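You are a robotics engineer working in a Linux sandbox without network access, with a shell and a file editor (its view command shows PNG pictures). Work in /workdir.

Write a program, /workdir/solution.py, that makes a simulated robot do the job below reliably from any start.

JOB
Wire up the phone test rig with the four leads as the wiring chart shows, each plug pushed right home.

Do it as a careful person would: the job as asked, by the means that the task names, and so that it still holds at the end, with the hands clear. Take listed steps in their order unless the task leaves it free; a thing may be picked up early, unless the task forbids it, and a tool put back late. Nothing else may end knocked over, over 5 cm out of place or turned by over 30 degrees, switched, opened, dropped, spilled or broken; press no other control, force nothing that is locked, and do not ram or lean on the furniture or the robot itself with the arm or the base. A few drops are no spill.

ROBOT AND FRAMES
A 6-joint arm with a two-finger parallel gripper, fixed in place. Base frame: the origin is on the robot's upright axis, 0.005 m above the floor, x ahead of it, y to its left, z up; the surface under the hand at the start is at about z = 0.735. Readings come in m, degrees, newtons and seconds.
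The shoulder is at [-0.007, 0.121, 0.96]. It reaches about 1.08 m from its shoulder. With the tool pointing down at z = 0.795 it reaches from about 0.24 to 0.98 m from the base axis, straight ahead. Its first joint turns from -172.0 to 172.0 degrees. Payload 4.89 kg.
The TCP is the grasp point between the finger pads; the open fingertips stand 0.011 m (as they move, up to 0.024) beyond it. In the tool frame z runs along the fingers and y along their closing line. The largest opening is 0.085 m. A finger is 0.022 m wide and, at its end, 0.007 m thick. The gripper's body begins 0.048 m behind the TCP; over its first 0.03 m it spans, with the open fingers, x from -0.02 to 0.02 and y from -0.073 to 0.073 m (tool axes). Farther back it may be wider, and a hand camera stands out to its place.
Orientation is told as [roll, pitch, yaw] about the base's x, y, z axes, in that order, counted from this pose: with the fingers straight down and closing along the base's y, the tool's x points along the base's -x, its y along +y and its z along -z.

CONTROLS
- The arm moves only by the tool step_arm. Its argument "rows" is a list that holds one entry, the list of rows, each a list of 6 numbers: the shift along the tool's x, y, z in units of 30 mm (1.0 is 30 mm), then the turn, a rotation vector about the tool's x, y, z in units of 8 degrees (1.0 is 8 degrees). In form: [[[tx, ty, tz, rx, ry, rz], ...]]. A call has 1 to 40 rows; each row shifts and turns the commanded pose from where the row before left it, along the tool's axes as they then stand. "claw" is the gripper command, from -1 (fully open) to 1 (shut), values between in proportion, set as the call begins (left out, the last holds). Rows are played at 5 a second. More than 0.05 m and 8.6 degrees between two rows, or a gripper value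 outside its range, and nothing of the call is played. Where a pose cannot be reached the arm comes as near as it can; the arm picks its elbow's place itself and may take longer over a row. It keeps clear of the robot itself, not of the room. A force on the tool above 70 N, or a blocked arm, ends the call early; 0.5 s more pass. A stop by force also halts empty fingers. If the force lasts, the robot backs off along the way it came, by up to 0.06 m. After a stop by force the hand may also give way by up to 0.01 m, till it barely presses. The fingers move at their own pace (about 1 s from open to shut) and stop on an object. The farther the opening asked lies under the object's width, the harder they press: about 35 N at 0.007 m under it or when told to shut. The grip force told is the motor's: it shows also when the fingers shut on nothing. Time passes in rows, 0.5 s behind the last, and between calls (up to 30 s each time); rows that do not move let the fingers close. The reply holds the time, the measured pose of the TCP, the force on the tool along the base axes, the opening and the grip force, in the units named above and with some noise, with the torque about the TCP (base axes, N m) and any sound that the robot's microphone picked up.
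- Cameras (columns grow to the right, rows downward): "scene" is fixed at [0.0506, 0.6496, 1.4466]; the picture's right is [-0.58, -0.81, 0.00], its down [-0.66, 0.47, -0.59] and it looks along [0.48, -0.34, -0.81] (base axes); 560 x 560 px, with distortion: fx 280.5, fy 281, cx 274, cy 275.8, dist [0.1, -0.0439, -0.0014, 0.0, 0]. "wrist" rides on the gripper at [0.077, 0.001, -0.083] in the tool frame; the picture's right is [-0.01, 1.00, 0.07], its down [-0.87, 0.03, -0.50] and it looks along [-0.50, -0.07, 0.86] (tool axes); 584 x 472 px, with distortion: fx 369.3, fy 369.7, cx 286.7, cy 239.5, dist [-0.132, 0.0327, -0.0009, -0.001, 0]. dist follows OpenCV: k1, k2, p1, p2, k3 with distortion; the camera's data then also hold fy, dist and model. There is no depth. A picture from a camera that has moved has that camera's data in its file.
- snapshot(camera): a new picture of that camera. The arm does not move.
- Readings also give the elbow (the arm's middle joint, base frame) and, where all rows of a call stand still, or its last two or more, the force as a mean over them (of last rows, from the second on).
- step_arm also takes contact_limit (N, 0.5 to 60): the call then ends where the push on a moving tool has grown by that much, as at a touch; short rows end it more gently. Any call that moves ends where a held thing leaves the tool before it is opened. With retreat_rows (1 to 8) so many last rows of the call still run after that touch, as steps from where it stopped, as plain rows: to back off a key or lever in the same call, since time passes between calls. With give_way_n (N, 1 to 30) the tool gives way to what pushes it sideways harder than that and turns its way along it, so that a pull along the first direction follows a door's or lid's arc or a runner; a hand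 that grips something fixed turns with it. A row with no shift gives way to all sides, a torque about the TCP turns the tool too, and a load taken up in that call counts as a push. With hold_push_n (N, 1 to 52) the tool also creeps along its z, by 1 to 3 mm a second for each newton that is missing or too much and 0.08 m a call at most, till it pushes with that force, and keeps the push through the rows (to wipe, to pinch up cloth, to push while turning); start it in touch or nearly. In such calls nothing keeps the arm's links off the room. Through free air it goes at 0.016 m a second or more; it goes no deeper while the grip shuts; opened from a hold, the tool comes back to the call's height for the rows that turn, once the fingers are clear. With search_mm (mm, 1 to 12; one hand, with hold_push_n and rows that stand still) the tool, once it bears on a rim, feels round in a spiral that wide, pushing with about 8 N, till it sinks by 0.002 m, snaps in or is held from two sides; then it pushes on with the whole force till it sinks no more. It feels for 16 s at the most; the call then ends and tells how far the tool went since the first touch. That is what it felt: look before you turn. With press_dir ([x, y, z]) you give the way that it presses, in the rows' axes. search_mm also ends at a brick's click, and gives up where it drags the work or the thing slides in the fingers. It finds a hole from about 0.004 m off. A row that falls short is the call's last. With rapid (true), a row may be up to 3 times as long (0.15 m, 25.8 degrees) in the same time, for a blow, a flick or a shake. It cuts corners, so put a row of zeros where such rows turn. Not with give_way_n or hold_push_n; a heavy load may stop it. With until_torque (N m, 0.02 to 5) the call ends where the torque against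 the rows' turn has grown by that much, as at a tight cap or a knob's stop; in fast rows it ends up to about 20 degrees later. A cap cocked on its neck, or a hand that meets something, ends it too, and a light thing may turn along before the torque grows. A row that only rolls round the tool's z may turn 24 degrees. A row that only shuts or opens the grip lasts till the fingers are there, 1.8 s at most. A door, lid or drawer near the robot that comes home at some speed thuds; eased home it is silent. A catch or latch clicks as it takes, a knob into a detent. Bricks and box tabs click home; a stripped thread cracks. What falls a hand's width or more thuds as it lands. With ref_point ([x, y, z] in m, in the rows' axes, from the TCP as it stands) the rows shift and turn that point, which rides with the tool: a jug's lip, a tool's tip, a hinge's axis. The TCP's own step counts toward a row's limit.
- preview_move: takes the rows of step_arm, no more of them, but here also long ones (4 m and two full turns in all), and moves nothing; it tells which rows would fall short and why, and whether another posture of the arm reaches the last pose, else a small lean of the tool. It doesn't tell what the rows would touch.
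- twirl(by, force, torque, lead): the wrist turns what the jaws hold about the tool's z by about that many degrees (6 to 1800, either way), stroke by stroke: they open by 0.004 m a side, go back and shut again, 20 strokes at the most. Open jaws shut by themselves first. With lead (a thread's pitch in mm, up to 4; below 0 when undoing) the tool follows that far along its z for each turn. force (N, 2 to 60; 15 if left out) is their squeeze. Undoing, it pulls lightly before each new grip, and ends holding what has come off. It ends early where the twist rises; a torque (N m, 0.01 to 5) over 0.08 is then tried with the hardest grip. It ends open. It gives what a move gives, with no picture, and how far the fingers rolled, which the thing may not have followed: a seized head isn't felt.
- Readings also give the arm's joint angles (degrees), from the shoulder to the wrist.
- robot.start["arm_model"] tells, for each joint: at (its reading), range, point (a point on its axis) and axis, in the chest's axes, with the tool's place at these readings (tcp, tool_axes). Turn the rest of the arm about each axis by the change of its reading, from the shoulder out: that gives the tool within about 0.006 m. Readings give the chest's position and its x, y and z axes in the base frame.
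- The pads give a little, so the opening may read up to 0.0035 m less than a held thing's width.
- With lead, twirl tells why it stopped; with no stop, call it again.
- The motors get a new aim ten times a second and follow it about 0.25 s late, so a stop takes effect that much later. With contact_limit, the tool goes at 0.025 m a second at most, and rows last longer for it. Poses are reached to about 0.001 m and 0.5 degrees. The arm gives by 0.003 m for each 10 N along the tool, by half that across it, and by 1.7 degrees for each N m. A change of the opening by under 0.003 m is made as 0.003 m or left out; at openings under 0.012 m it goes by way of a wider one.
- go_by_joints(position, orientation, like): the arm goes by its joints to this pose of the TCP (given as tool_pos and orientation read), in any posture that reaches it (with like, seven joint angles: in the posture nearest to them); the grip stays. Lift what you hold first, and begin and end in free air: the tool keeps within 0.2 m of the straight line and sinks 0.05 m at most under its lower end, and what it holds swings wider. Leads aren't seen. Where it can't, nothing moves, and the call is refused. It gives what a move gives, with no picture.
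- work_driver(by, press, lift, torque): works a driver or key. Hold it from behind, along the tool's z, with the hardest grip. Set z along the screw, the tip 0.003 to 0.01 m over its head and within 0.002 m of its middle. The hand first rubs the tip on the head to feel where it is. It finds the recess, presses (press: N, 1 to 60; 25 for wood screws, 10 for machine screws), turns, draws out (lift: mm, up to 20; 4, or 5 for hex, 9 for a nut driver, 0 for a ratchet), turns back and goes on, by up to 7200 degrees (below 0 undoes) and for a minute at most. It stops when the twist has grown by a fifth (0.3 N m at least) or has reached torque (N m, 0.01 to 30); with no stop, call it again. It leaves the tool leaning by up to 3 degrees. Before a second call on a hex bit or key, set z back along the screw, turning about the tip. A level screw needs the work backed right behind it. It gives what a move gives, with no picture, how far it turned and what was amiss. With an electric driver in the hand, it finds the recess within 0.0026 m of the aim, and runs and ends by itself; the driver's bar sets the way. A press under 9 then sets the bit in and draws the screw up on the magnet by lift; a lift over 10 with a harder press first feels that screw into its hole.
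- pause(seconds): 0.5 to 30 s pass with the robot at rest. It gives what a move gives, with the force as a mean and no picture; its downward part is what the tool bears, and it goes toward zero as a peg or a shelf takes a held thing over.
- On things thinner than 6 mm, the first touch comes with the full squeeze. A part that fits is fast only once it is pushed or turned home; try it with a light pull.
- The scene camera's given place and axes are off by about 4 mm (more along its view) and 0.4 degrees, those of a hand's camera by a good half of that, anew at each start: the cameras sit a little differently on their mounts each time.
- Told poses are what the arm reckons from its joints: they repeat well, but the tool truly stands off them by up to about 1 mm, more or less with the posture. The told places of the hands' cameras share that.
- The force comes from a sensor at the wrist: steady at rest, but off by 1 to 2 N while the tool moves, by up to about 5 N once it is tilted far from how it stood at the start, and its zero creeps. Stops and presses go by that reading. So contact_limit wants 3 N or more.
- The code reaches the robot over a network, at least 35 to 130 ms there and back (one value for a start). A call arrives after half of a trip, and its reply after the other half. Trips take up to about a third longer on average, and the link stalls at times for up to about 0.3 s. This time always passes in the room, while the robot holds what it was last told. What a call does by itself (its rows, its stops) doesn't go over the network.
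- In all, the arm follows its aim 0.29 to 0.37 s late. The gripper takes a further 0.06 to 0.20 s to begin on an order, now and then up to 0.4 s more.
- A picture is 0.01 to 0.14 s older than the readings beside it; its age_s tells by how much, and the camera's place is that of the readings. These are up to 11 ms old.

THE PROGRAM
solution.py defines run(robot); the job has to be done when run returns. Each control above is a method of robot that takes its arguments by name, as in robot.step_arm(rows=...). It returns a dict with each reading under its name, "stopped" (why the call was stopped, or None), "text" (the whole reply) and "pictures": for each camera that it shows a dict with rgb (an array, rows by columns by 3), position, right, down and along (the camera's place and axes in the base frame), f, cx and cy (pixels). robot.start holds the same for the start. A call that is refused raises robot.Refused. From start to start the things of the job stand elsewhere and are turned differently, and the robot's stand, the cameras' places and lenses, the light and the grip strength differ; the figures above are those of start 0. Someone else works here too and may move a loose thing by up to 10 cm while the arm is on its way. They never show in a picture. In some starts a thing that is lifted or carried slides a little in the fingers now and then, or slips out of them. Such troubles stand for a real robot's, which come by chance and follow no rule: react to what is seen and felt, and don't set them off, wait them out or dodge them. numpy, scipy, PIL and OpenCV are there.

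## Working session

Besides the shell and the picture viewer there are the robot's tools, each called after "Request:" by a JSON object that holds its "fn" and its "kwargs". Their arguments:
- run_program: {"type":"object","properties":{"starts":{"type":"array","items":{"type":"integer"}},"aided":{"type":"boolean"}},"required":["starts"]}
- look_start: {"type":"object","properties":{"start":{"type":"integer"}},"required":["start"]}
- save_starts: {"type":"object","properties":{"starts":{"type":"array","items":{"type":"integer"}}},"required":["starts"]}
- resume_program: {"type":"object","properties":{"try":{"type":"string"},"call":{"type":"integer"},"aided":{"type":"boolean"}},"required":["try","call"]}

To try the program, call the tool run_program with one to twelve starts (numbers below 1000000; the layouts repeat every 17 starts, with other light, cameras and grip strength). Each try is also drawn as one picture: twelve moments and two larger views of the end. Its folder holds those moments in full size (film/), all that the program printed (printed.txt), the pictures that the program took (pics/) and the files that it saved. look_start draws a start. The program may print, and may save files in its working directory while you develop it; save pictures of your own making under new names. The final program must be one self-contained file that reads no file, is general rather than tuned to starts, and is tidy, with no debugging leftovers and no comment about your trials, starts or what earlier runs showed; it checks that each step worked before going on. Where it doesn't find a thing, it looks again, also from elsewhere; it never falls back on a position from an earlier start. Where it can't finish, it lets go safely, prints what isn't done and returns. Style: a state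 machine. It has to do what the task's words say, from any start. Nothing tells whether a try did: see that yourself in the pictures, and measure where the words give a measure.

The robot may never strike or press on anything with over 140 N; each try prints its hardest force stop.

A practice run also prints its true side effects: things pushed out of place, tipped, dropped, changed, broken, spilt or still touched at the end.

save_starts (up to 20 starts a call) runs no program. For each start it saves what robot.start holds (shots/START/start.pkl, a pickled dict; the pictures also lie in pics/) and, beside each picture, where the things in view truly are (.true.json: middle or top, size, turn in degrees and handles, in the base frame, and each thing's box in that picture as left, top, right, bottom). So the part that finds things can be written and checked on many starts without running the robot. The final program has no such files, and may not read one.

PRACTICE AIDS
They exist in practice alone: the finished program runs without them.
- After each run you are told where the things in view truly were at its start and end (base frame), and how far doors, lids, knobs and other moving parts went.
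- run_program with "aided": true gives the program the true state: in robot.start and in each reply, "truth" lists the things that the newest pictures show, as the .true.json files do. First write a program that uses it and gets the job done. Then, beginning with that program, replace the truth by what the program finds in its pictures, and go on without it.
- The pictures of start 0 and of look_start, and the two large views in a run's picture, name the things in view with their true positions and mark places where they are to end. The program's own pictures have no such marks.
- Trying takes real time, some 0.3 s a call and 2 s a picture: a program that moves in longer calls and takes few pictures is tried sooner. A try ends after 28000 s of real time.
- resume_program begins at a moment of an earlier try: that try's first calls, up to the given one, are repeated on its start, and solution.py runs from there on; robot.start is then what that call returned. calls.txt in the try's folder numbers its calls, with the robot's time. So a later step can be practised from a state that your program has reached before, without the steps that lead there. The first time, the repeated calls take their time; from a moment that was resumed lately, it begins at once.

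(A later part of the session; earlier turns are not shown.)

```bash
cd /workdir && cat src/b_rig.py src/c_sockets.py src/d_chart.py
```

```text
# ---------------------------------------------------------------- the rig

SOCKET_HEIGHT = 0.040
RIG_BOXES = [((-0.040, 0, 0), (0.040, 0.110, 0.108)),      # supply
             ((0.049, 0, 0), (0.167, 0.080, 0.084)),       # hub
             ((0.175, 0, 0), (0.264, 0.080, 0.108)),       # meter
             ((0.272, 0, 0), (0.371, 0.165, 0.052)),       # phone on its stand
             ((0.381, 0, 0), (0.456, 0.080, 0.130))]       # speaker
RIG_MIDDLE = np.array([0.21, 0.04, 0.05])

BEIGE, CHARCOAL, BLUE, GREY = (215, 210, 190), (58, 58, 62), (45, 110, 190), (105, 105, 108)
CRIMSON, BLACK, PAPER, DISPLAY = (185, 45, 75), (25, 25, 28), (215, 215, 215), (130, 150, 115)
TABLE_GREY = (175, 175, 178)


def patch(colour, low, high, counts, normal, shade=1.0):
    """Sample points of a flat patch: place, normal and colour in each row."""
    lines = [a + (b - a) * (np.arange(n) + 0.5) / n for a, b, n in zip(low, high, counts)]
    places = np.stack(np.meshgrid(*lines), -1).reshape(-1, 3)
    return np.c_[places, np.tile([*normal, *(shade * np.array(colour))], (len(places), 1))]


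def rig_looks():
    def top(colour, u0, u1, v0, v1, height, columns, rows):
        return patch(colour, (u0, v0, height), (u1, v1, height), (columns, rows, 1), UP)

    def front(colour, u0, u1, w0, w1, columns, rows):
        return patch(colour, (u0, 0, w0), (u1, 0, w1), (columns, 1, rows), (0, -1, 0), 0.72)

    return np.vstack([
        top(BEIGE, -0.04, 0.04, 0.03, 0.11, 0.108, 6, 6), top(BEIGE, -0.04, 0.04, 0, 0.01, 0.108, 6, 1),
        top(CHARCOAL, 0.049, 0.167, 0.03, 0.08, 0.084, 9, 4), top(PAPER, 0.078, 0.138, 0.008, 0.028, 0.084, 4, 2),
        top(BLUE, 0.175, 0.264, 0.03, 0.08, 0.108, 8, 5), top(PAPER, 0.187, 0.253, 0.008, 0.028, 0.108, 4, 2),
        top(BLACK, 0.29, 0.353, 0.008, 0.10, 0.047, 4, 5), top(CRIMSON, 0.354, 0.36, 0, 0.10, 0.047, 1, 6),
        top(GREY, 0.381, 0.456, 0.03, 0.08, 0.130, 5, 3), top(PAPER, 0.386, 0.451, 0.008, 0.028, 0.130, 4, 1),
        front(BEIGE, -0.04, 0.04, 0, 0.055, 6, 4), front(DISPLAY, -0.033, 0.033, 0.06, 0.082, 4, 1),
        front(CHARCOAL, 0.049, 0.167, 0.022, 0.06, 9, 2), front(CHARCOAL, 0.049, 0.167, 0, 0.01, 9, 1),
        front(BLUE, 0.175, 0.264, 0, 0.056, 7, 4), front(DISPLAY, 0.187, 0.253, 0.06, 0.082, 5, 2),
        front(CHARCOAL, 0.272, 0.371, 0, 0.03, 7, 2), front(CRIMSON, 0.283, 0.315, 0.033, 0.047, 4, 1),
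        front(CRIMSON, 0.33, 0.345, 0.033, 0.047, 2, 1), front(GREY, 0.381, 0.456, 0, 0.05, 5, 3),
        top(TABLE_GREY, -0.04, 0.456, -0.02, -0.005, 0, 26, 1)])


class Likeness:
    """Scores how well a coloured model, set down somewhere, matches the pictures."""

    WEIGHTS = np.array([1.0, 1.6, 1.3])

    def __init__(self, looks, views):
        self.places, self.normals = looks[:, :3], looks[:, 3:6]
        self.wanted = tones(looks[:, 6:]) * self.WEIGHTS
        self.views = views
        self.images = [tones(blur(view.rgb, 1.0)) * self.WEIGHTS.astype(np.float32) for view in views]

    def scores(self, origins, heading, size=1.0):
        """One correlation for each picture and origin, lowered where little is in sight."""
        axes = turn(heading)
        points = np.asarray(origins)[:, None] + size * self.places @ axes.T
        result = []
        for view, image in zip(self.views, self.images):
            pixels = view.project(points)
            sight = view.frame.origin - points
            facing = (sight * (self.normals @ axes.T)).sum(-1) / np.linalg.norm(sight, axis=-1)
            facing = np.clip(4 * facing, 0, 1)
            weight = (facing * sample(view.clear, pixels))[..., None] + 1e-6
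            seen, wanted = (values - (values * weight).sum(1, keepdims=True) / weight.sum(1, keepdims=True)
                            for values in (sample(image, pixels), self.wanted))
            spread = np.sqrt((weight * seen ** 2).sum((1, 2)) * (weight * wanted ** 2).sum((1, 2))) + 1e-6
            share = weight.sum((1, 2)) / (facing.sum(1) + 1)
            result.append((weight * seen * wanted).sum((1, 2)) / spread * np.sqrt(share))
        return np.array(result)

    def search(self, anchor, spots, headings):
        """The best frame with the model's anchor on one of the spots, and its score."""
        found = []
        for heading in headings:
            origins = spots - turn(heading) @ anchor
            scores = self.scores(origins, heading).max(0)
            found.append((scores.max(), [*origins[scores.argmax()], heading]))
        found.sort(key=lambda entry: -entry[0])
        return max((self.refine(Frame(guess[:3], turn(guess[3]))) for _, guess in found[:3]),
                   key=lambda entry: entry[1])

    def refine(self, frame):
        def cost(x):
            scores = np.maximum(self.scores([x[:3]], x[3]), 0)
            return -(scores ** 4).sum() + 10 * (x[2] - frame.origin[2]) ** 2

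        start = np.r_[frame.origin, frame.heading]
        simplex = np.vstack([start, start + np.diag([0.012, 0.012, 0.008, 4.0])])
        x = optimize.minimize(cost, start, method="Nelder-Mead",
                              options={"initial_simplex": simplex, "maxfev": 160}).x
        return Frame(x[:3], turn(x[3])), float(self.scores([x[:3]], x[3]).max())


def blue_spots(views, height, spacing=0.016):
    """Places at the given height that look blue in some picture."""
    spots = []
    for view in views:
        colours = tones(blur(view.rgb, 1.0))
        blue = (colours[..., 2] - np.median(colours[..., 2]) < -0.45) & (view.clear > 0)
        rows, columns = np.nonzero(blue)
        if len(rows):
            pixels = np.c_[columns, rows]
            spots.append(view.at_height(pixels, height)[view.rays(pixels)[:, 2] < -0.1])
    if not spots:
        return np.zeros((0, 3))
    cells = np.unique(np.rint(np.vstack(spots)[:, :2] / spacing), axis=0)
    return np.c_[cells * spacing, np.full(len(cells), height)]


def find_rig(views):
    """The rig's frame in the base frame, found from its colours, and the match's score."""
    meter_top = np.array([0.22, 0.055, 0.108])
    spots = blue_spots(views, ROUGH_TABLE_Z + meter_top[2])
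    reach = np.linalg.norm(spots[:, :2], axis=1)
    spots = spots[(reach > 0.35) & (reach < 1.1)]
    if not len(spots):
        return None, 0.0
    return Likeness(rig_looks(), views).search(meter_top, spots, range(-180, 180, 6))


# ---------------------------------------------------------------- plugs and sockets

Kind = namedtuple("Kind", "name round width thickness pin_length pin_width pin_thickness")
BARREL = Kind("barrel", True, 0.012, 0.012, 0.010, 0.0055, 0.0055)
WIDE = Kind("wide", False, 0.018, 0.011, 0.009, 0.012, 0.0045)
SLIM = Kind("slim", False, 0.014, 0.009, 0.0065, 0.0083, 0.0026)
JACK = Kind("jack", True, 0.010, 0.010, 0.014, 0.0035, 0.0035)
BODY_HALF = 0.013          # a plug's frame lies in the middle of its body, x towards the pin
SLEEVE_LENGTH = 0.010

Socket = namedtuple("Socket", "name u kind face_brightness")
SOCKETS = {socket.name: socket for socket in (
    Socket("SUPPLY OUT", 0.0, BARREL, 1.0), Socket("HUB IN", 0.069, BARREL, 0.1),
    Socket("HUB SLOW", 0.107, WIDE, 0.1), Socket("HUB FAST", 0.145, WIDE, 0.1),
    Socket("METER IN", 0.197, SLIM, 0.55), Socket("METER OUT", 0.241, WIDE, 0.55),
    Socket("PHONE CHARGE", 0.322, SLIM, 0.55), Socket("PHONE EAR", 0.349, JACK, 0.55),
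    Socket("SPEAKER AUX", 0.418, JACK, 0.55))}


def peak_of(scores):
    """The row and column of a score map's top, between the cells, and its height."""
    row, column = np.unravel_index(np.argmax(scores[1:-1, 1:-1]), np.subtract(scores.shape, 2))
    near = scores[row:row + 3, column:column + 3]
    shifts = [np.clip((a - c) / min(2 * (a - 2 * b + c), -1e-9), -1, 1) for a, b, c in (near[:, 1], near[1])]
    return row + 1 + shifts[0], column + 1 + shifts[1], near[1, 1]


def spot_socket(view, socket, expected, search):
    """The pixel of a socket's middle (a dark hole in a bright rim), or None."""
    cell = 0.00025
    half = np.array([socket.kind.pin_width, socket.kind.pin_thickness]) / 2 + 0.0007

    def grid(extent):
        counts = np.ceil(extent / cell).astype(int)
        return np.stack(np.meshgrid(*(np.arange(-n, n + 1) * cell for n in counts)), -1)

    flat = grid(half + 0.0022)
    beyond = np.linalg.norm(flat, axis=-1) - half[0] if socket.kind.round else (np.abs(flat) - half).max(-1)
    template = blur(np.interp(beyond, [-cell / 2, cell / 2, 0.0007, 0.0009], [0, 1, 1, socket.face_brightness]), 1.3)
    offsets = grid(half + 0.0022 + search)
    pixels = view.project(expected + offsets @ np.array([[1.0, 0, 0], [0, 0, 1.0]]))
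    scores = cv2.matchTemplate(sample(view.rgb.mean(-1), pixels), template, cv2.TM_CCOEFF_NORMED)
    row, column, score = peak_of(scores)
    shift = (np.array([column, row]) - (np.array(scores.shape[::-1]) - 1) / 2) * cell
    place = expected + [shift[0], 0, shift[1]]
    in_sight = sample(view.clear, view.project(place + box_corners((-half[0], 0, -half[1]), (half[0], 0, half[1]))))
    return view.project(place) if score > 0.72 and in_sight.min() > 0.9 else None


def small_move(numbers):
    return Frame(numbers[:3], Rotation.from_rotvec(numbers[3:6], degrees=True).as_matrix())


def fit_sockets(views):
    """Fits the rig's frame, the camera's mounting error and each socket's place to the views.

    Returns those three (the sockets only where seen twice), or None if they don't agree.
    """
    names = list(SOCKETS)
    nominal = np.array([[SOCKETS[name].u, 0, SOCKET_HEIGHT] for name in names])
    sights = [(view, index, spot_socket(view, SOCKETS[name], nominal[index], 0.011))
              for view in views for index, name in enumerate(names)
              if abs(view.frame.origin[0] - nominal[index, 0]) < 0.16]
    sights = [(view, index, view.rays(pixel) @ view.frame.axes) for view, index, pixel in sights if pixel is not None]
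    if len({index for _, index, _ in sights}) < 5:
        return None
    spread = np.r_[[0.02] * 3, 0.1, 0.1, 5.0, [0.002] * 3, [0.25] * 3, [0.002, 0.0005, 0.0005] * len(names)]

    def unpack(x):
        x = x * spread
        return small_move(x[:6]), small_move(x[6:12]), nominal + x[12:].reshape(-1, 3)

    def misses(x):
        rig, mount_error, places = unpack(x)
        local = np.array([(view.frame @ mount_error).into(rig.out(places[index])) for view, index, _ in sights])
        return local[:, :2] - np.array([ray[:2] for _, _, ray in sights]) * local[:, 2:]

    x = optimize.least_squares(lambda x: np.r_[misses(x).ravel() / 0.00015, x], np.zeros(len(spread)),
                               loss="soft_l1", f_scale=3.0, max_nfev=25).x
    good = np.linalg.norm(misses(x), axis=1) < 0.001
    if good.mean() < 0.75:
        return None
    counts = np.bincount([index for (_, index, _), ok in zip(sights, good) if ok], minlength=len(names))
    rig, mount_error, places = unpack(x)
    return rig, mount_error, {name: places[index] for index, name in enumerate(names) if counts[index] >= 2}


# ---------------------------------------------------------------- the chart

CHART_WIDTH, CHART_DEPTH, CHART_HEIGHT = 0.42, 0.193, 0.262
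CHART_ROWS = (0.65, 0.45, 0.25, 0.05)


def on_chart(across, up):
    """Points of the chart's face, given as shares of its width and height."""
    across, up = np.broadcast_arrays(across, up)
    return np.stack([(across - 0.5) * CHART_WIDTH, up * CHART_DEPTH, 0.003 + up * CHART_HEIGHT], -1)


def chart_looks():
    normal = np.array([0, -CHART_HEIGHT, CHART_DEPTH]) / np.hypot(CHART_HEIGHT, CHART_DEPTH)

    def field(colour, x0, x1, y0, y1, columns, rows):
        points = patch(colour, (x0, y0, 0), (x1, y1, 0), (columns, rows, 1), normal)
        points[:, :3] = on_chart(points[:, 0], points[:, 1])
        return points

    fields = [field(PAPER, x, x + 0.04, 0, 1, 1, 12) for x in (0, 0.96)]
    chain = (PAPER, CHARCOAL, BLUE, CRIMSON, GREY)
    for y, left, right in zip(CHART_ROWS, chain, chain[1:]):
        fields += [field(PAPER, 0.04, 0.96, y - 0.035, y, 12, 1), field(PAPER, 0.33, 0.67, y, y + 0.03, 7, 1)]
        for x, colour in ((0.04, left), (0.675, right)):
            fields += [field(colour, x, x + 0.04, y, y + 0.165, 1, 4),
                       field(colour, x + 0.245, x + 0.285, y, y + 0.165, 1, 4),
                       field(np.add(colour, 30), x + 0.04, x + 0.245, y - 0.02, y + 0.185, 3, 3)]
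    return np.vstack(fields)


Chart = namedtuple("Chart", "frame size")


def find_chart(views):
    """The chart in the rig frame, or None."""
    blue_tile = on_chart(0.18, 0.33)
    spots = blue_spots(views, blue_tile[2], 0.02)
    spots = spots[(np.abs(spots[:, 0] - RIG_MIDDLE[0]) < 0.7) & (np.abs(spots[:, 1] - 0.15) < 0.45)]
    if not len(spots):
        return None
    likeness = Likeness(chart_looks(), views)
    rough, _ = likeness.search(blue_tile, spots, range(-70, 71, 7))

    def cost(x):
        return -(np.maximum(likeness.scores([[x[0], x[1], 0]], x[2], x[3]), 0) ** 4).sum()

    start = np.r_[rough.origin[:2], rough.heading, 1.0]
    simplex = np.vstack([start, start + np.diag([0.015, 0.015, 4.0, 0.05])])
    u, v, heading, size = optimize.minimize(cost, start, method="Nelder-Mead",
                                            options={"initial_simplex": simplex, "maxfev": 200}).x
    if likeness.scores([[u, v, 0]], heading, size).max() < 0.6:
        return None
    return Chart(Frame([u, v, 0], turn(heading)), size)


def chart_solid(chart):
    face = on_chart([-0.02, 1.02, -0.02, 1.02], [-0.02, -0.02, 1.03, 1.03]) + [0, -0.006, 0.004]
    return chart.frame.out(chart.size * np.vstack([face, face * [1, 1, 0]]))
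```

```bash
cd /workdir && cat dev/lib.py dev/rec.py dev/mont.py; cat dev/t_ch2.py
```

```text
import glob,sys,pickle,json,os
sys.path.insert(0,'/workdir/dev')
for f in sorted(glob.glob('/workdir/src/*.py')): exec(compile(open(f).read(),f,'exec'))
from mont import mont
class Fake:
    def __init__(s,st): s.start=st
def shot(s): return pickle.load(open(f'/workdir/shots/{s}/start.pkl','rb'))
def draw_solids(im,view,solids,col=(0,255,255),k=1):
    for s in solids:
        cv2.polylines(im,[cv2.convexHull(np.rint(((view.project(s)+0.5)*k-0.5)*8).astype(np.int32))],True,col,1,cv2.LINE_AA,3)
    return im
def bgr(v): return v.rgb[...,::-1].copy()
def unpack(r):
    r=dict(r); r['pictures']={k:dict(p,rgb=cv2.imdecode(p['rgb'],1)) for k,p in r.get('pictures',{}).items()}; return r
def replay(fn):
    log=pickle.load(open(fn,'rb')); a=Arm(Fake(unpack(log[0][2]))); V=[]; T={}
    for n,kw,r in log:
        if n=='note' and kw[0]=='rig': a.world=Frame(kw[1],kw[2])
    for n,kw,r in log:
        for t in r.get('truth',[]): T[(t['name'],tuple(t['centre']))]=t
        if 'tool_pos' in r: a.reply=r
        if n=='snapshot' and kw['camera']=='wrist':
            v=a.wrist_view(unpack(r)['pictures']['wrist']); v.gap=a.gap; V.append(v)
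    return a,V,list(T.values())
def calibrated(s):
    a,V,T=replay('/workdir/data/survey%d.pkl'%s)
    for _ in range(2):
        rig,me,S=fit_sockets(V[6:14]); a.world=a.world@rig; a.mount_error=a.mount_error@me
        for v in V: v.frame=rig.inverse()@v.frame@me; v.tool=rig.inverse()@v.tool
    return a,V,T
GOOD=[s for s in range(17) if s not in (4,8,12)]


import pickle as _pickle
class Rec:
    """dev only: records every call"""
    def __init__(s, robot):
        s._r=robot; s.start=robot.start; s.Refused=robot.Refused; s.log=[('start',{},s._slim(robot.start))]
    def _slim(s,r):
        r=dict(r); r['pictures']={k:dict(p,rgb=cv2.imencode('.png',np.asarray(p['rgb']),[cv2.IMWRITE_PNG_COMPRESSION,1])[1]) for k,p in r.get('pictures',{}).items()}
        return r
    def __getattr__(s,name):
        f=getattr(s._r,name)
        def g(**kw):
            r=f(**kw); s.log.append((name,kw,s._slim(r))); return r
        return g
    def note(s,*a): s.log.append(('note',a,{}))
    def save(s): _pickle.dump(s.log,open('log.pkl','wb'))
import sys,cv2,numpy as np
def mont(files,out,cols=3,scale=1.0):
    ims=[cv2.imread(f) if isinstance(f,str) else f for f in files]
    ims=[cv2.resize(i,None,fx=scale,fy=scale,interpolation=cv2.INTER_CUBIC if scale>1 else cv2.INTER_AREA) for i in ims]
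    h=max(i.shape[0] for i in ims); w=max(i.shape[1] for i in ims)
    rows=(len(ims)+cols-1)//cols
    M=np.zeros((rows*h,cols*w,3),np.uint8)
    for k,i in enumerate(ims):
        y,x=k//cols*h,k%cols*w
        M[y:y+i.shape[0],x:x+i.shape[1]]=i
        if isinstance(files[k],str): cv2.putText(M,files[k].split('/')[-1][:-4],(x+3,y+12),0,0.45,(0,255,255),1)
    cv2.imwrite(out,M)
if __name__=='__main__':
    mont(sys.argv[4:],sys.argv[1],int(sys.argv[2]),float(sys.argv[3]))
from lib import *
import time
np.set_printoptions(linewidth=200,suppress=True)
D={}
for s in GOOD:
    a,V,T=calibrated(s); t=[t for t in T if 'chart' in t['name']][0]; t0=time.time()
    F=a.world.inverse()@Frame(t['centre'],turn(t['yaw'])); W,Dp,H=t['size']
    c=find_chart(V[:6]+[a.scene_view(a.robot.start['pictures']['scene'])])
    print(s,round(time.time()-t0,1),((F.into(c.frame.origin)-[0,-Dp/2,-H/2])*1000).round(),round(c.frame.heading-F.heading,1),round(c.size*.42/W,3),Likeness(chart_looks(),V[:6]).scores([c.frame.origin],c.frame.heading,c.size).ravel().round(2))
    for v in V[:6]:
        op=v.clear&~v.silhouette([box_corners(*b) for b in RIG_BOXES],8); C=tones(blur(v.rgb,0.6)); G=tones(cv2.medianBlur(v.rgb,41))
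        for t in T:
            if 'plug' in t['name']:
                px=v.project(a.world.into(t['centre'])+[0,0,0.003])
                if sample(op,px)>0.99: D.setdefault(t['name'].split()[0],[]).append(np.r_[sample(C-G,px),sample(G,px)[0]])
for k,d in D.items(): print(k,len(d),np.percentile(d,[0,3,50,97,100],axis=0).T.round(2).tolist())
```

View /workdir/start0/pics/000_scene.png

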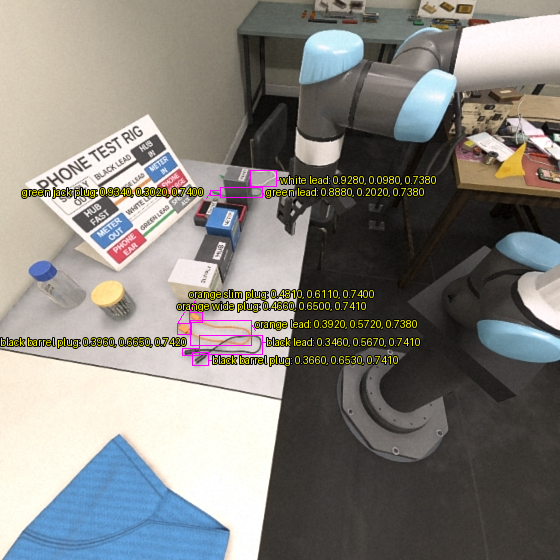

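```bash
cd /workdir && ls v runs runs/003* runs/003*/pics | head -150; cat dev/t_mos.py; cat dev/exp.py; cat runs/003*/printed.txt | tail -30
```

```text
runs:
002_start0
003_start0
005_start0
005_start1
005_start2
005_start3
005_start4
005_start5
005_start6
005_start7
005_start8
006_start10
006_start11
006_start12
006_start13
006_start14
006_start15
006_start16
006_start9
007_start6

runs/003_start0:
calls.txt
film
film.png
pics
printed.txt
solution.py

runs/003_start0/pics:
000_scene.json
000_scene.png
000_wrist.json
000_wrist.png
002_wrist.json
002_wrist.png
006_wrist.json
006_wrist.png
016_wrist.json
016_wrist.png
018_scene.json
018_scene.png
020_scene.json
020_scene.png
022_scene.json
022_scene.png
024_scene.json
024_scene.png
025_wrist.json
025_wrist.png
027_scene.json
027_scene.png
028_wrist.json
028_wrist.png
030_scene.json
030_scene.png
032_scene.json
032_scene.png
034_scene.json
034_scene.png
036_scene.json
036_scene.png
038_scene.json
038_scene.png
039_wrist.json
039_wrist.png
041_wrist.json
041_wrist.png
044_wrist.json
044_wrist.png

v:
a.png
b.png
sc0.png
sc12.png
sc6.png
wr0.png
wr12.png
wr6.png
from lib import *
ims=[]; names=set()
for s in range(17):
    a,V,T=replay('data/survey%d.pkl'%s)
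    res=0.0018
    us=np.arange(-0.32,0.76,res); vs=np.arange(0.36,-0.30,-res); u,v=np.meshgrid(us,vs); P=np.stack([u,v,0*u+0.003],-1)
    best=np.zeros(u.shape); out=np.zeros(u.shape+(3,))
    for w in V[:6]:
        px=w.project(P); ok=sample(w.clear&~w.silhouette([box_corners(*b) for b in RIG_BOXES],2),px)>0.99
        d=P-w.frame.origin; q=ok*(-d[...,2]/np.linalg.norm(d,axis=-1)**3)
        im=sample(w.rgb,px); g=np.median(im[ok&(v>-0.15)&(v<0.15)&(u>-0.15)&(u<0.55)],0); im=im/g*150
        m=q>best; out[m]=im[m]; best[m]=q[m]
    out=np.clip(out,0,255).astype(np.uint8)[...,::-1].copy()
    pt=lambda p:(int((p[0]-us[0])/res),int((vs[0]-p[1])/res))
    txt=''
    for t in T:
        if 'lead' in t['name'] or 'plug' in t['name']: continue
        F=a.world.inverse()@Frame(t['centre'],turn(t['yaw'])); h=np.array(t['size'])/2
        cv2.polylines(out,[cv2.convexHull(np.array([pt(p) for p in F.out(box_corners(-h,h))]))],True,(0,255,255))
        txt+=' %s %s %s %.0f;'%(t['name'][:6],F.origin.round(2)[:2],t['size'],F.heading)
    print(s,txt)
    cv2.putText(out,str(s),(5,20),0,0.7,(0,255,255),2); ims.append(out)
mont(ims[:9],'v/a.png',3,1); mont(ims[9:],'v/b.png',3,1)
import numpy as np
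Z=np.array([0,0,1.])
def unit(h): return np.array([np.cos(np.radians(h)),np.sin(np.radians(h)),0])
def claw(w): return float(1-2*w/0.085)
def show(tag,a):
    r=a.last
    extra=[l for l in r['text'].split('\n') if l.split(':')[0] not in ('t','tool_pos','orientation','force','wrist_torque','gripper_width','grasp_force','joint angles','elbow',"joints allow a turn about the tool's z of",'chest position','chest axes')]
    print(tag,r['t'],r['tool_pos'],'err',np.round((np.array(r['tool_pos'])-a.p)*1000,1),r['orientation'],'F',r['force'],'T',r['wrist_torque'],r['gripper_width'],r['grasp_force'],r['stopped'],extra)
def tip(p,R): return (np.array(p)-0.024*R[:,2],R)
def plugs(r,name): return [(t['centre'],t['yaw'],t['tilt'],t['foot_top_z']) for t in r['truth'] if name in t['name'] and 'plug' in t['name']]
up 11.5 [0.3671, 0.6444, 0.766] err [ 0.1  0.  -0.3] [-0.2, -20.1, 95.1] F [0.0, -0.7, 1.6] T [0.03, -0.03, 0.01] 0.0255 0.2 None ['mean force: [-0.03, -0.78, 1.47]']
up 12.9 [0.367, 0.6444, 0.7673] err [0.  0.  0.5] [-0.2, -20.1, 95.1] F [0.1, -1.0, 1.2] T [0.09, -0.02, -0.01] 0.0255 0.1 None ['mean force: [0.08, -0.99, 1.07]']
up 14.2 [0.367, 0.6444, 0.7673] err [0. 0. 0.] [-0.2, -20.1, 95.1] F [0.1, -0.9, 1.1] T [0.09, -0.02, -0.01] 0.0255 0.1 None ['mean force: [0.05, -1.01, 1.08]']
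up 15.6 [0.3673, 0.6443, 0.7683] err [ 0.3 -0.1  0.5] [-0.2, -20.1, 95.1] F [0.0, -1.1, 0.8] T [0.11, -0.03, -0.03] 0.0255 0.0 None ['mean force: [-0.03, -0.9, 0.7]']
shut 17.1 [0.3668, 0.6446, 0.7673] err [-0.2  0.2 -0.5] [-0.2, -20.1, 95.1] F [0.0, -0.9, 0.7] T [0.07, -0.03, -0.01] 0.0115 35.1 None ['mean force: [0.03, -0.78, 0.67]']
lift 19.2 [0.3697, 0.6246, 0.8782] err [1.  0.1 0.4] [-0.2, -20.1, 95.1] F [-0.1, -0.7, 0.4] T [0.07, -0.02, -0.02] 0.0115 34.6 None []
[([0.397, 0.632, 0.746], -66.0, 66, [0.73, 0.762]), ([0.369, 0.633, 0.852], 2.0, 90, [0.845, 0.859])]
lift 21.2 [0.3712, 0.6044, 0.9876] err [ 0.7 -0.2 -0.2] [-0.2, -20.1, 95.1] F [-0.1, -0.3, -0.1] T [0.07, -0.01, -0.02] 0.0115 34.7 None []
[([0.402, 0.612, 0.753], -154.0, 39, [0.731, 0.776]), ([0.371, 0.613, 0.962], 2.0, 90, [0.955, 0.969])]
lift 23.3 [0.374, 0.5842, 1.0982] err [ 1.8 -0.4  0.4] [-0.2, -20.1, 95.1] F [0.0, -1.0, 0.5] T [0.1, -0.01, -0.04] 0.0115 34.8 None []
[([0.375, 0.475, 0.795], 9.0, 11, [0.771, 0.819]), ([0.373, 0.593, 1.072], 2.0, 90, [1.065, 1.079])]
lift 25.4 [0.3761, 0.5636, 1.2086] err [ 2.1 -1.1  0.8] [-0.2, -20.1, 95.1] F [0.5, -0.6, 0.5] T [0.06, 0.06, 0.01] 0.0115 34.7 None []
[([0.372, 0.505, 0.854], -144.0, 4, [0.831, 0.878]), ([0.375, 0.573, 1.182], 2.0, 90, [1.175, 1.189])]
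over 29.4 [0.5015, 0.4186, 1.1958] err [ 2.1 -0.8  0.2] [0.1, -20.0, 44.1] F [-0.3, -0.2, 0.3] T [0.01, -0.01, 0.01] 0.0115 35.0 None ['mean force: [-0.02, -0.39, 0.22]']
[([0.437, 0.402, 0.842], 163.0, 1, [0.82, 0.865]), ([0.507, 0.425, 1.169], -49.0, 90, [1.162, 1.176])]
lay 31.2 [0.5016, 0.4186, 1.1158] err [ 2.2 -0.8  0.2] [0.1, -20.1, 44.1] F [0.2, -0.8, -0.1] T [0.11, 0.03, 0.07] 0.0115 34.7 None []
[([0.449, 0.381, 0.76], 166.0, 4, [0.737, 0.784]), ([0.508, 0.425, 1.089], -49.0, 90, [1.082, 1.096])]
lay 33.0 [0.4579, 0.3908, 1.0362] err [ 1.4 -1.   0.6] [0.1, -20.1, 44.1] F [0.6, -0.7, 0.2] T [0.07, 0.11, 0.07] 0.0115 35.2 None []
[([0.438, 0.374, 0.752], 130.0, 44, [0.731, 0.773]), ([0.464, 0.397, 1.01], -49.0, 90, [1.003, 1.017])]
lay 35.1 [0.4366, 0.4121, 0.9357] err [ 1.  -1.2  0.1] [0.1, -20.0, 44.1] F [0.3, -0.8, 0.4] T [0.08, 0.05, 0.08] 0.0115 34.4 None []
[([0.441, 0.393, 0.745], 11.0, 71, [0.732, 0.759]), ([0.443, 0.418, 0.91], -49.0, 90, [0.903, 0.916])]
lay 37.2 [0.4519, 0.4684, 0.8455] err [ 1.3 -1.3 -0.1] [0.1, -20.1, 44.1] F [-0.1, -0.9, 0.2] T [0.09, 0.0, 0.07] 0.0115 34.5 None []
[([0.479, 0.414, 0.741], -109.0, 90, [0.733, 0.749]), ([0.458, 0.474, 0.819], -49.0, 90, [0.812, 0.826])]
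lay 38.9 [0.4768, 0.4927, 0.7958] err [ 1.  -1.3  0.2] [0.1, -20.0, 44.1] F [0.3, -0.5, 0.3] T [0.04, 0.06, 0.07] 0.0115 34.9 None []
[([0.49, 0.416, 0.741], -113.0, 90, [0.735, 0.747]), ([0.483, 0.498, 0.769], -49.0, 90, [0.763, 0.776])]
[([0.49, 0.416, 0.741], -113.0, 90, [0.735, 0.747]), ([0.483, 0.498, 0.769], -49.0, 90, [0.763, 0.776])]
push 42.6 [0.4851, 0.5002, 0.7961] err [0. 0. 0.] [0.1, -20.0, 44.1] F [-0.3, -1.4, 0.4] T [0.09, 0.04, 0.07] 0.0115 35.0 stopped in row 14: the force on the tool changed by as much as was asked; the commanded pose now lies on the row's line, as far along as the tool got ["stopped in row 14: the force on the tool changed by as much as was asked; the commanded pose now lies on the row's line, as far along as the tool got"]
[([0.496, 0.418, 0.741], -116.0, 90, [0.735, 0.747]), ([0.491, 0.506, 0.77], -49.0, 90, [0.763, 0.777])]
search 52.0 [0.4925, 0.5109, 0.8008] err [ 7.4 10.7  4.7] [0.1, -13.0, 44.0] F [-1.0, -1.8, -0.8] T [0.03, 0.07, 0.04] 0.0115 34.8 stopped in row 5: it sank and bears again, or is held from two sides; the commanded pose is now the measured one ['mean force: [-6.12, -7.04, 1.03]', 'the tool went since the first touch: [0.0072, 0.0104, 0.0045]', 'heard: snap', 'stopped in row 5: it sank and bears again, or is held from two sides; the commanded pose is now the measured one']
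[([0.502, 0.419, 0.741], -119.0, 90, [0.735, 0.747]), ([0.496, 0.515, 0.775], -46.0, 91, [0.768, 0.782])]
```

```bash
cd /workdir && python3 dev/t_mos.py > /dev/null; python3 dev/mont.py v/c.png 3 1 runs/003_start0/pics/{006,016,025,039,041,044}_wrist.png
```

```text
(no output)
```

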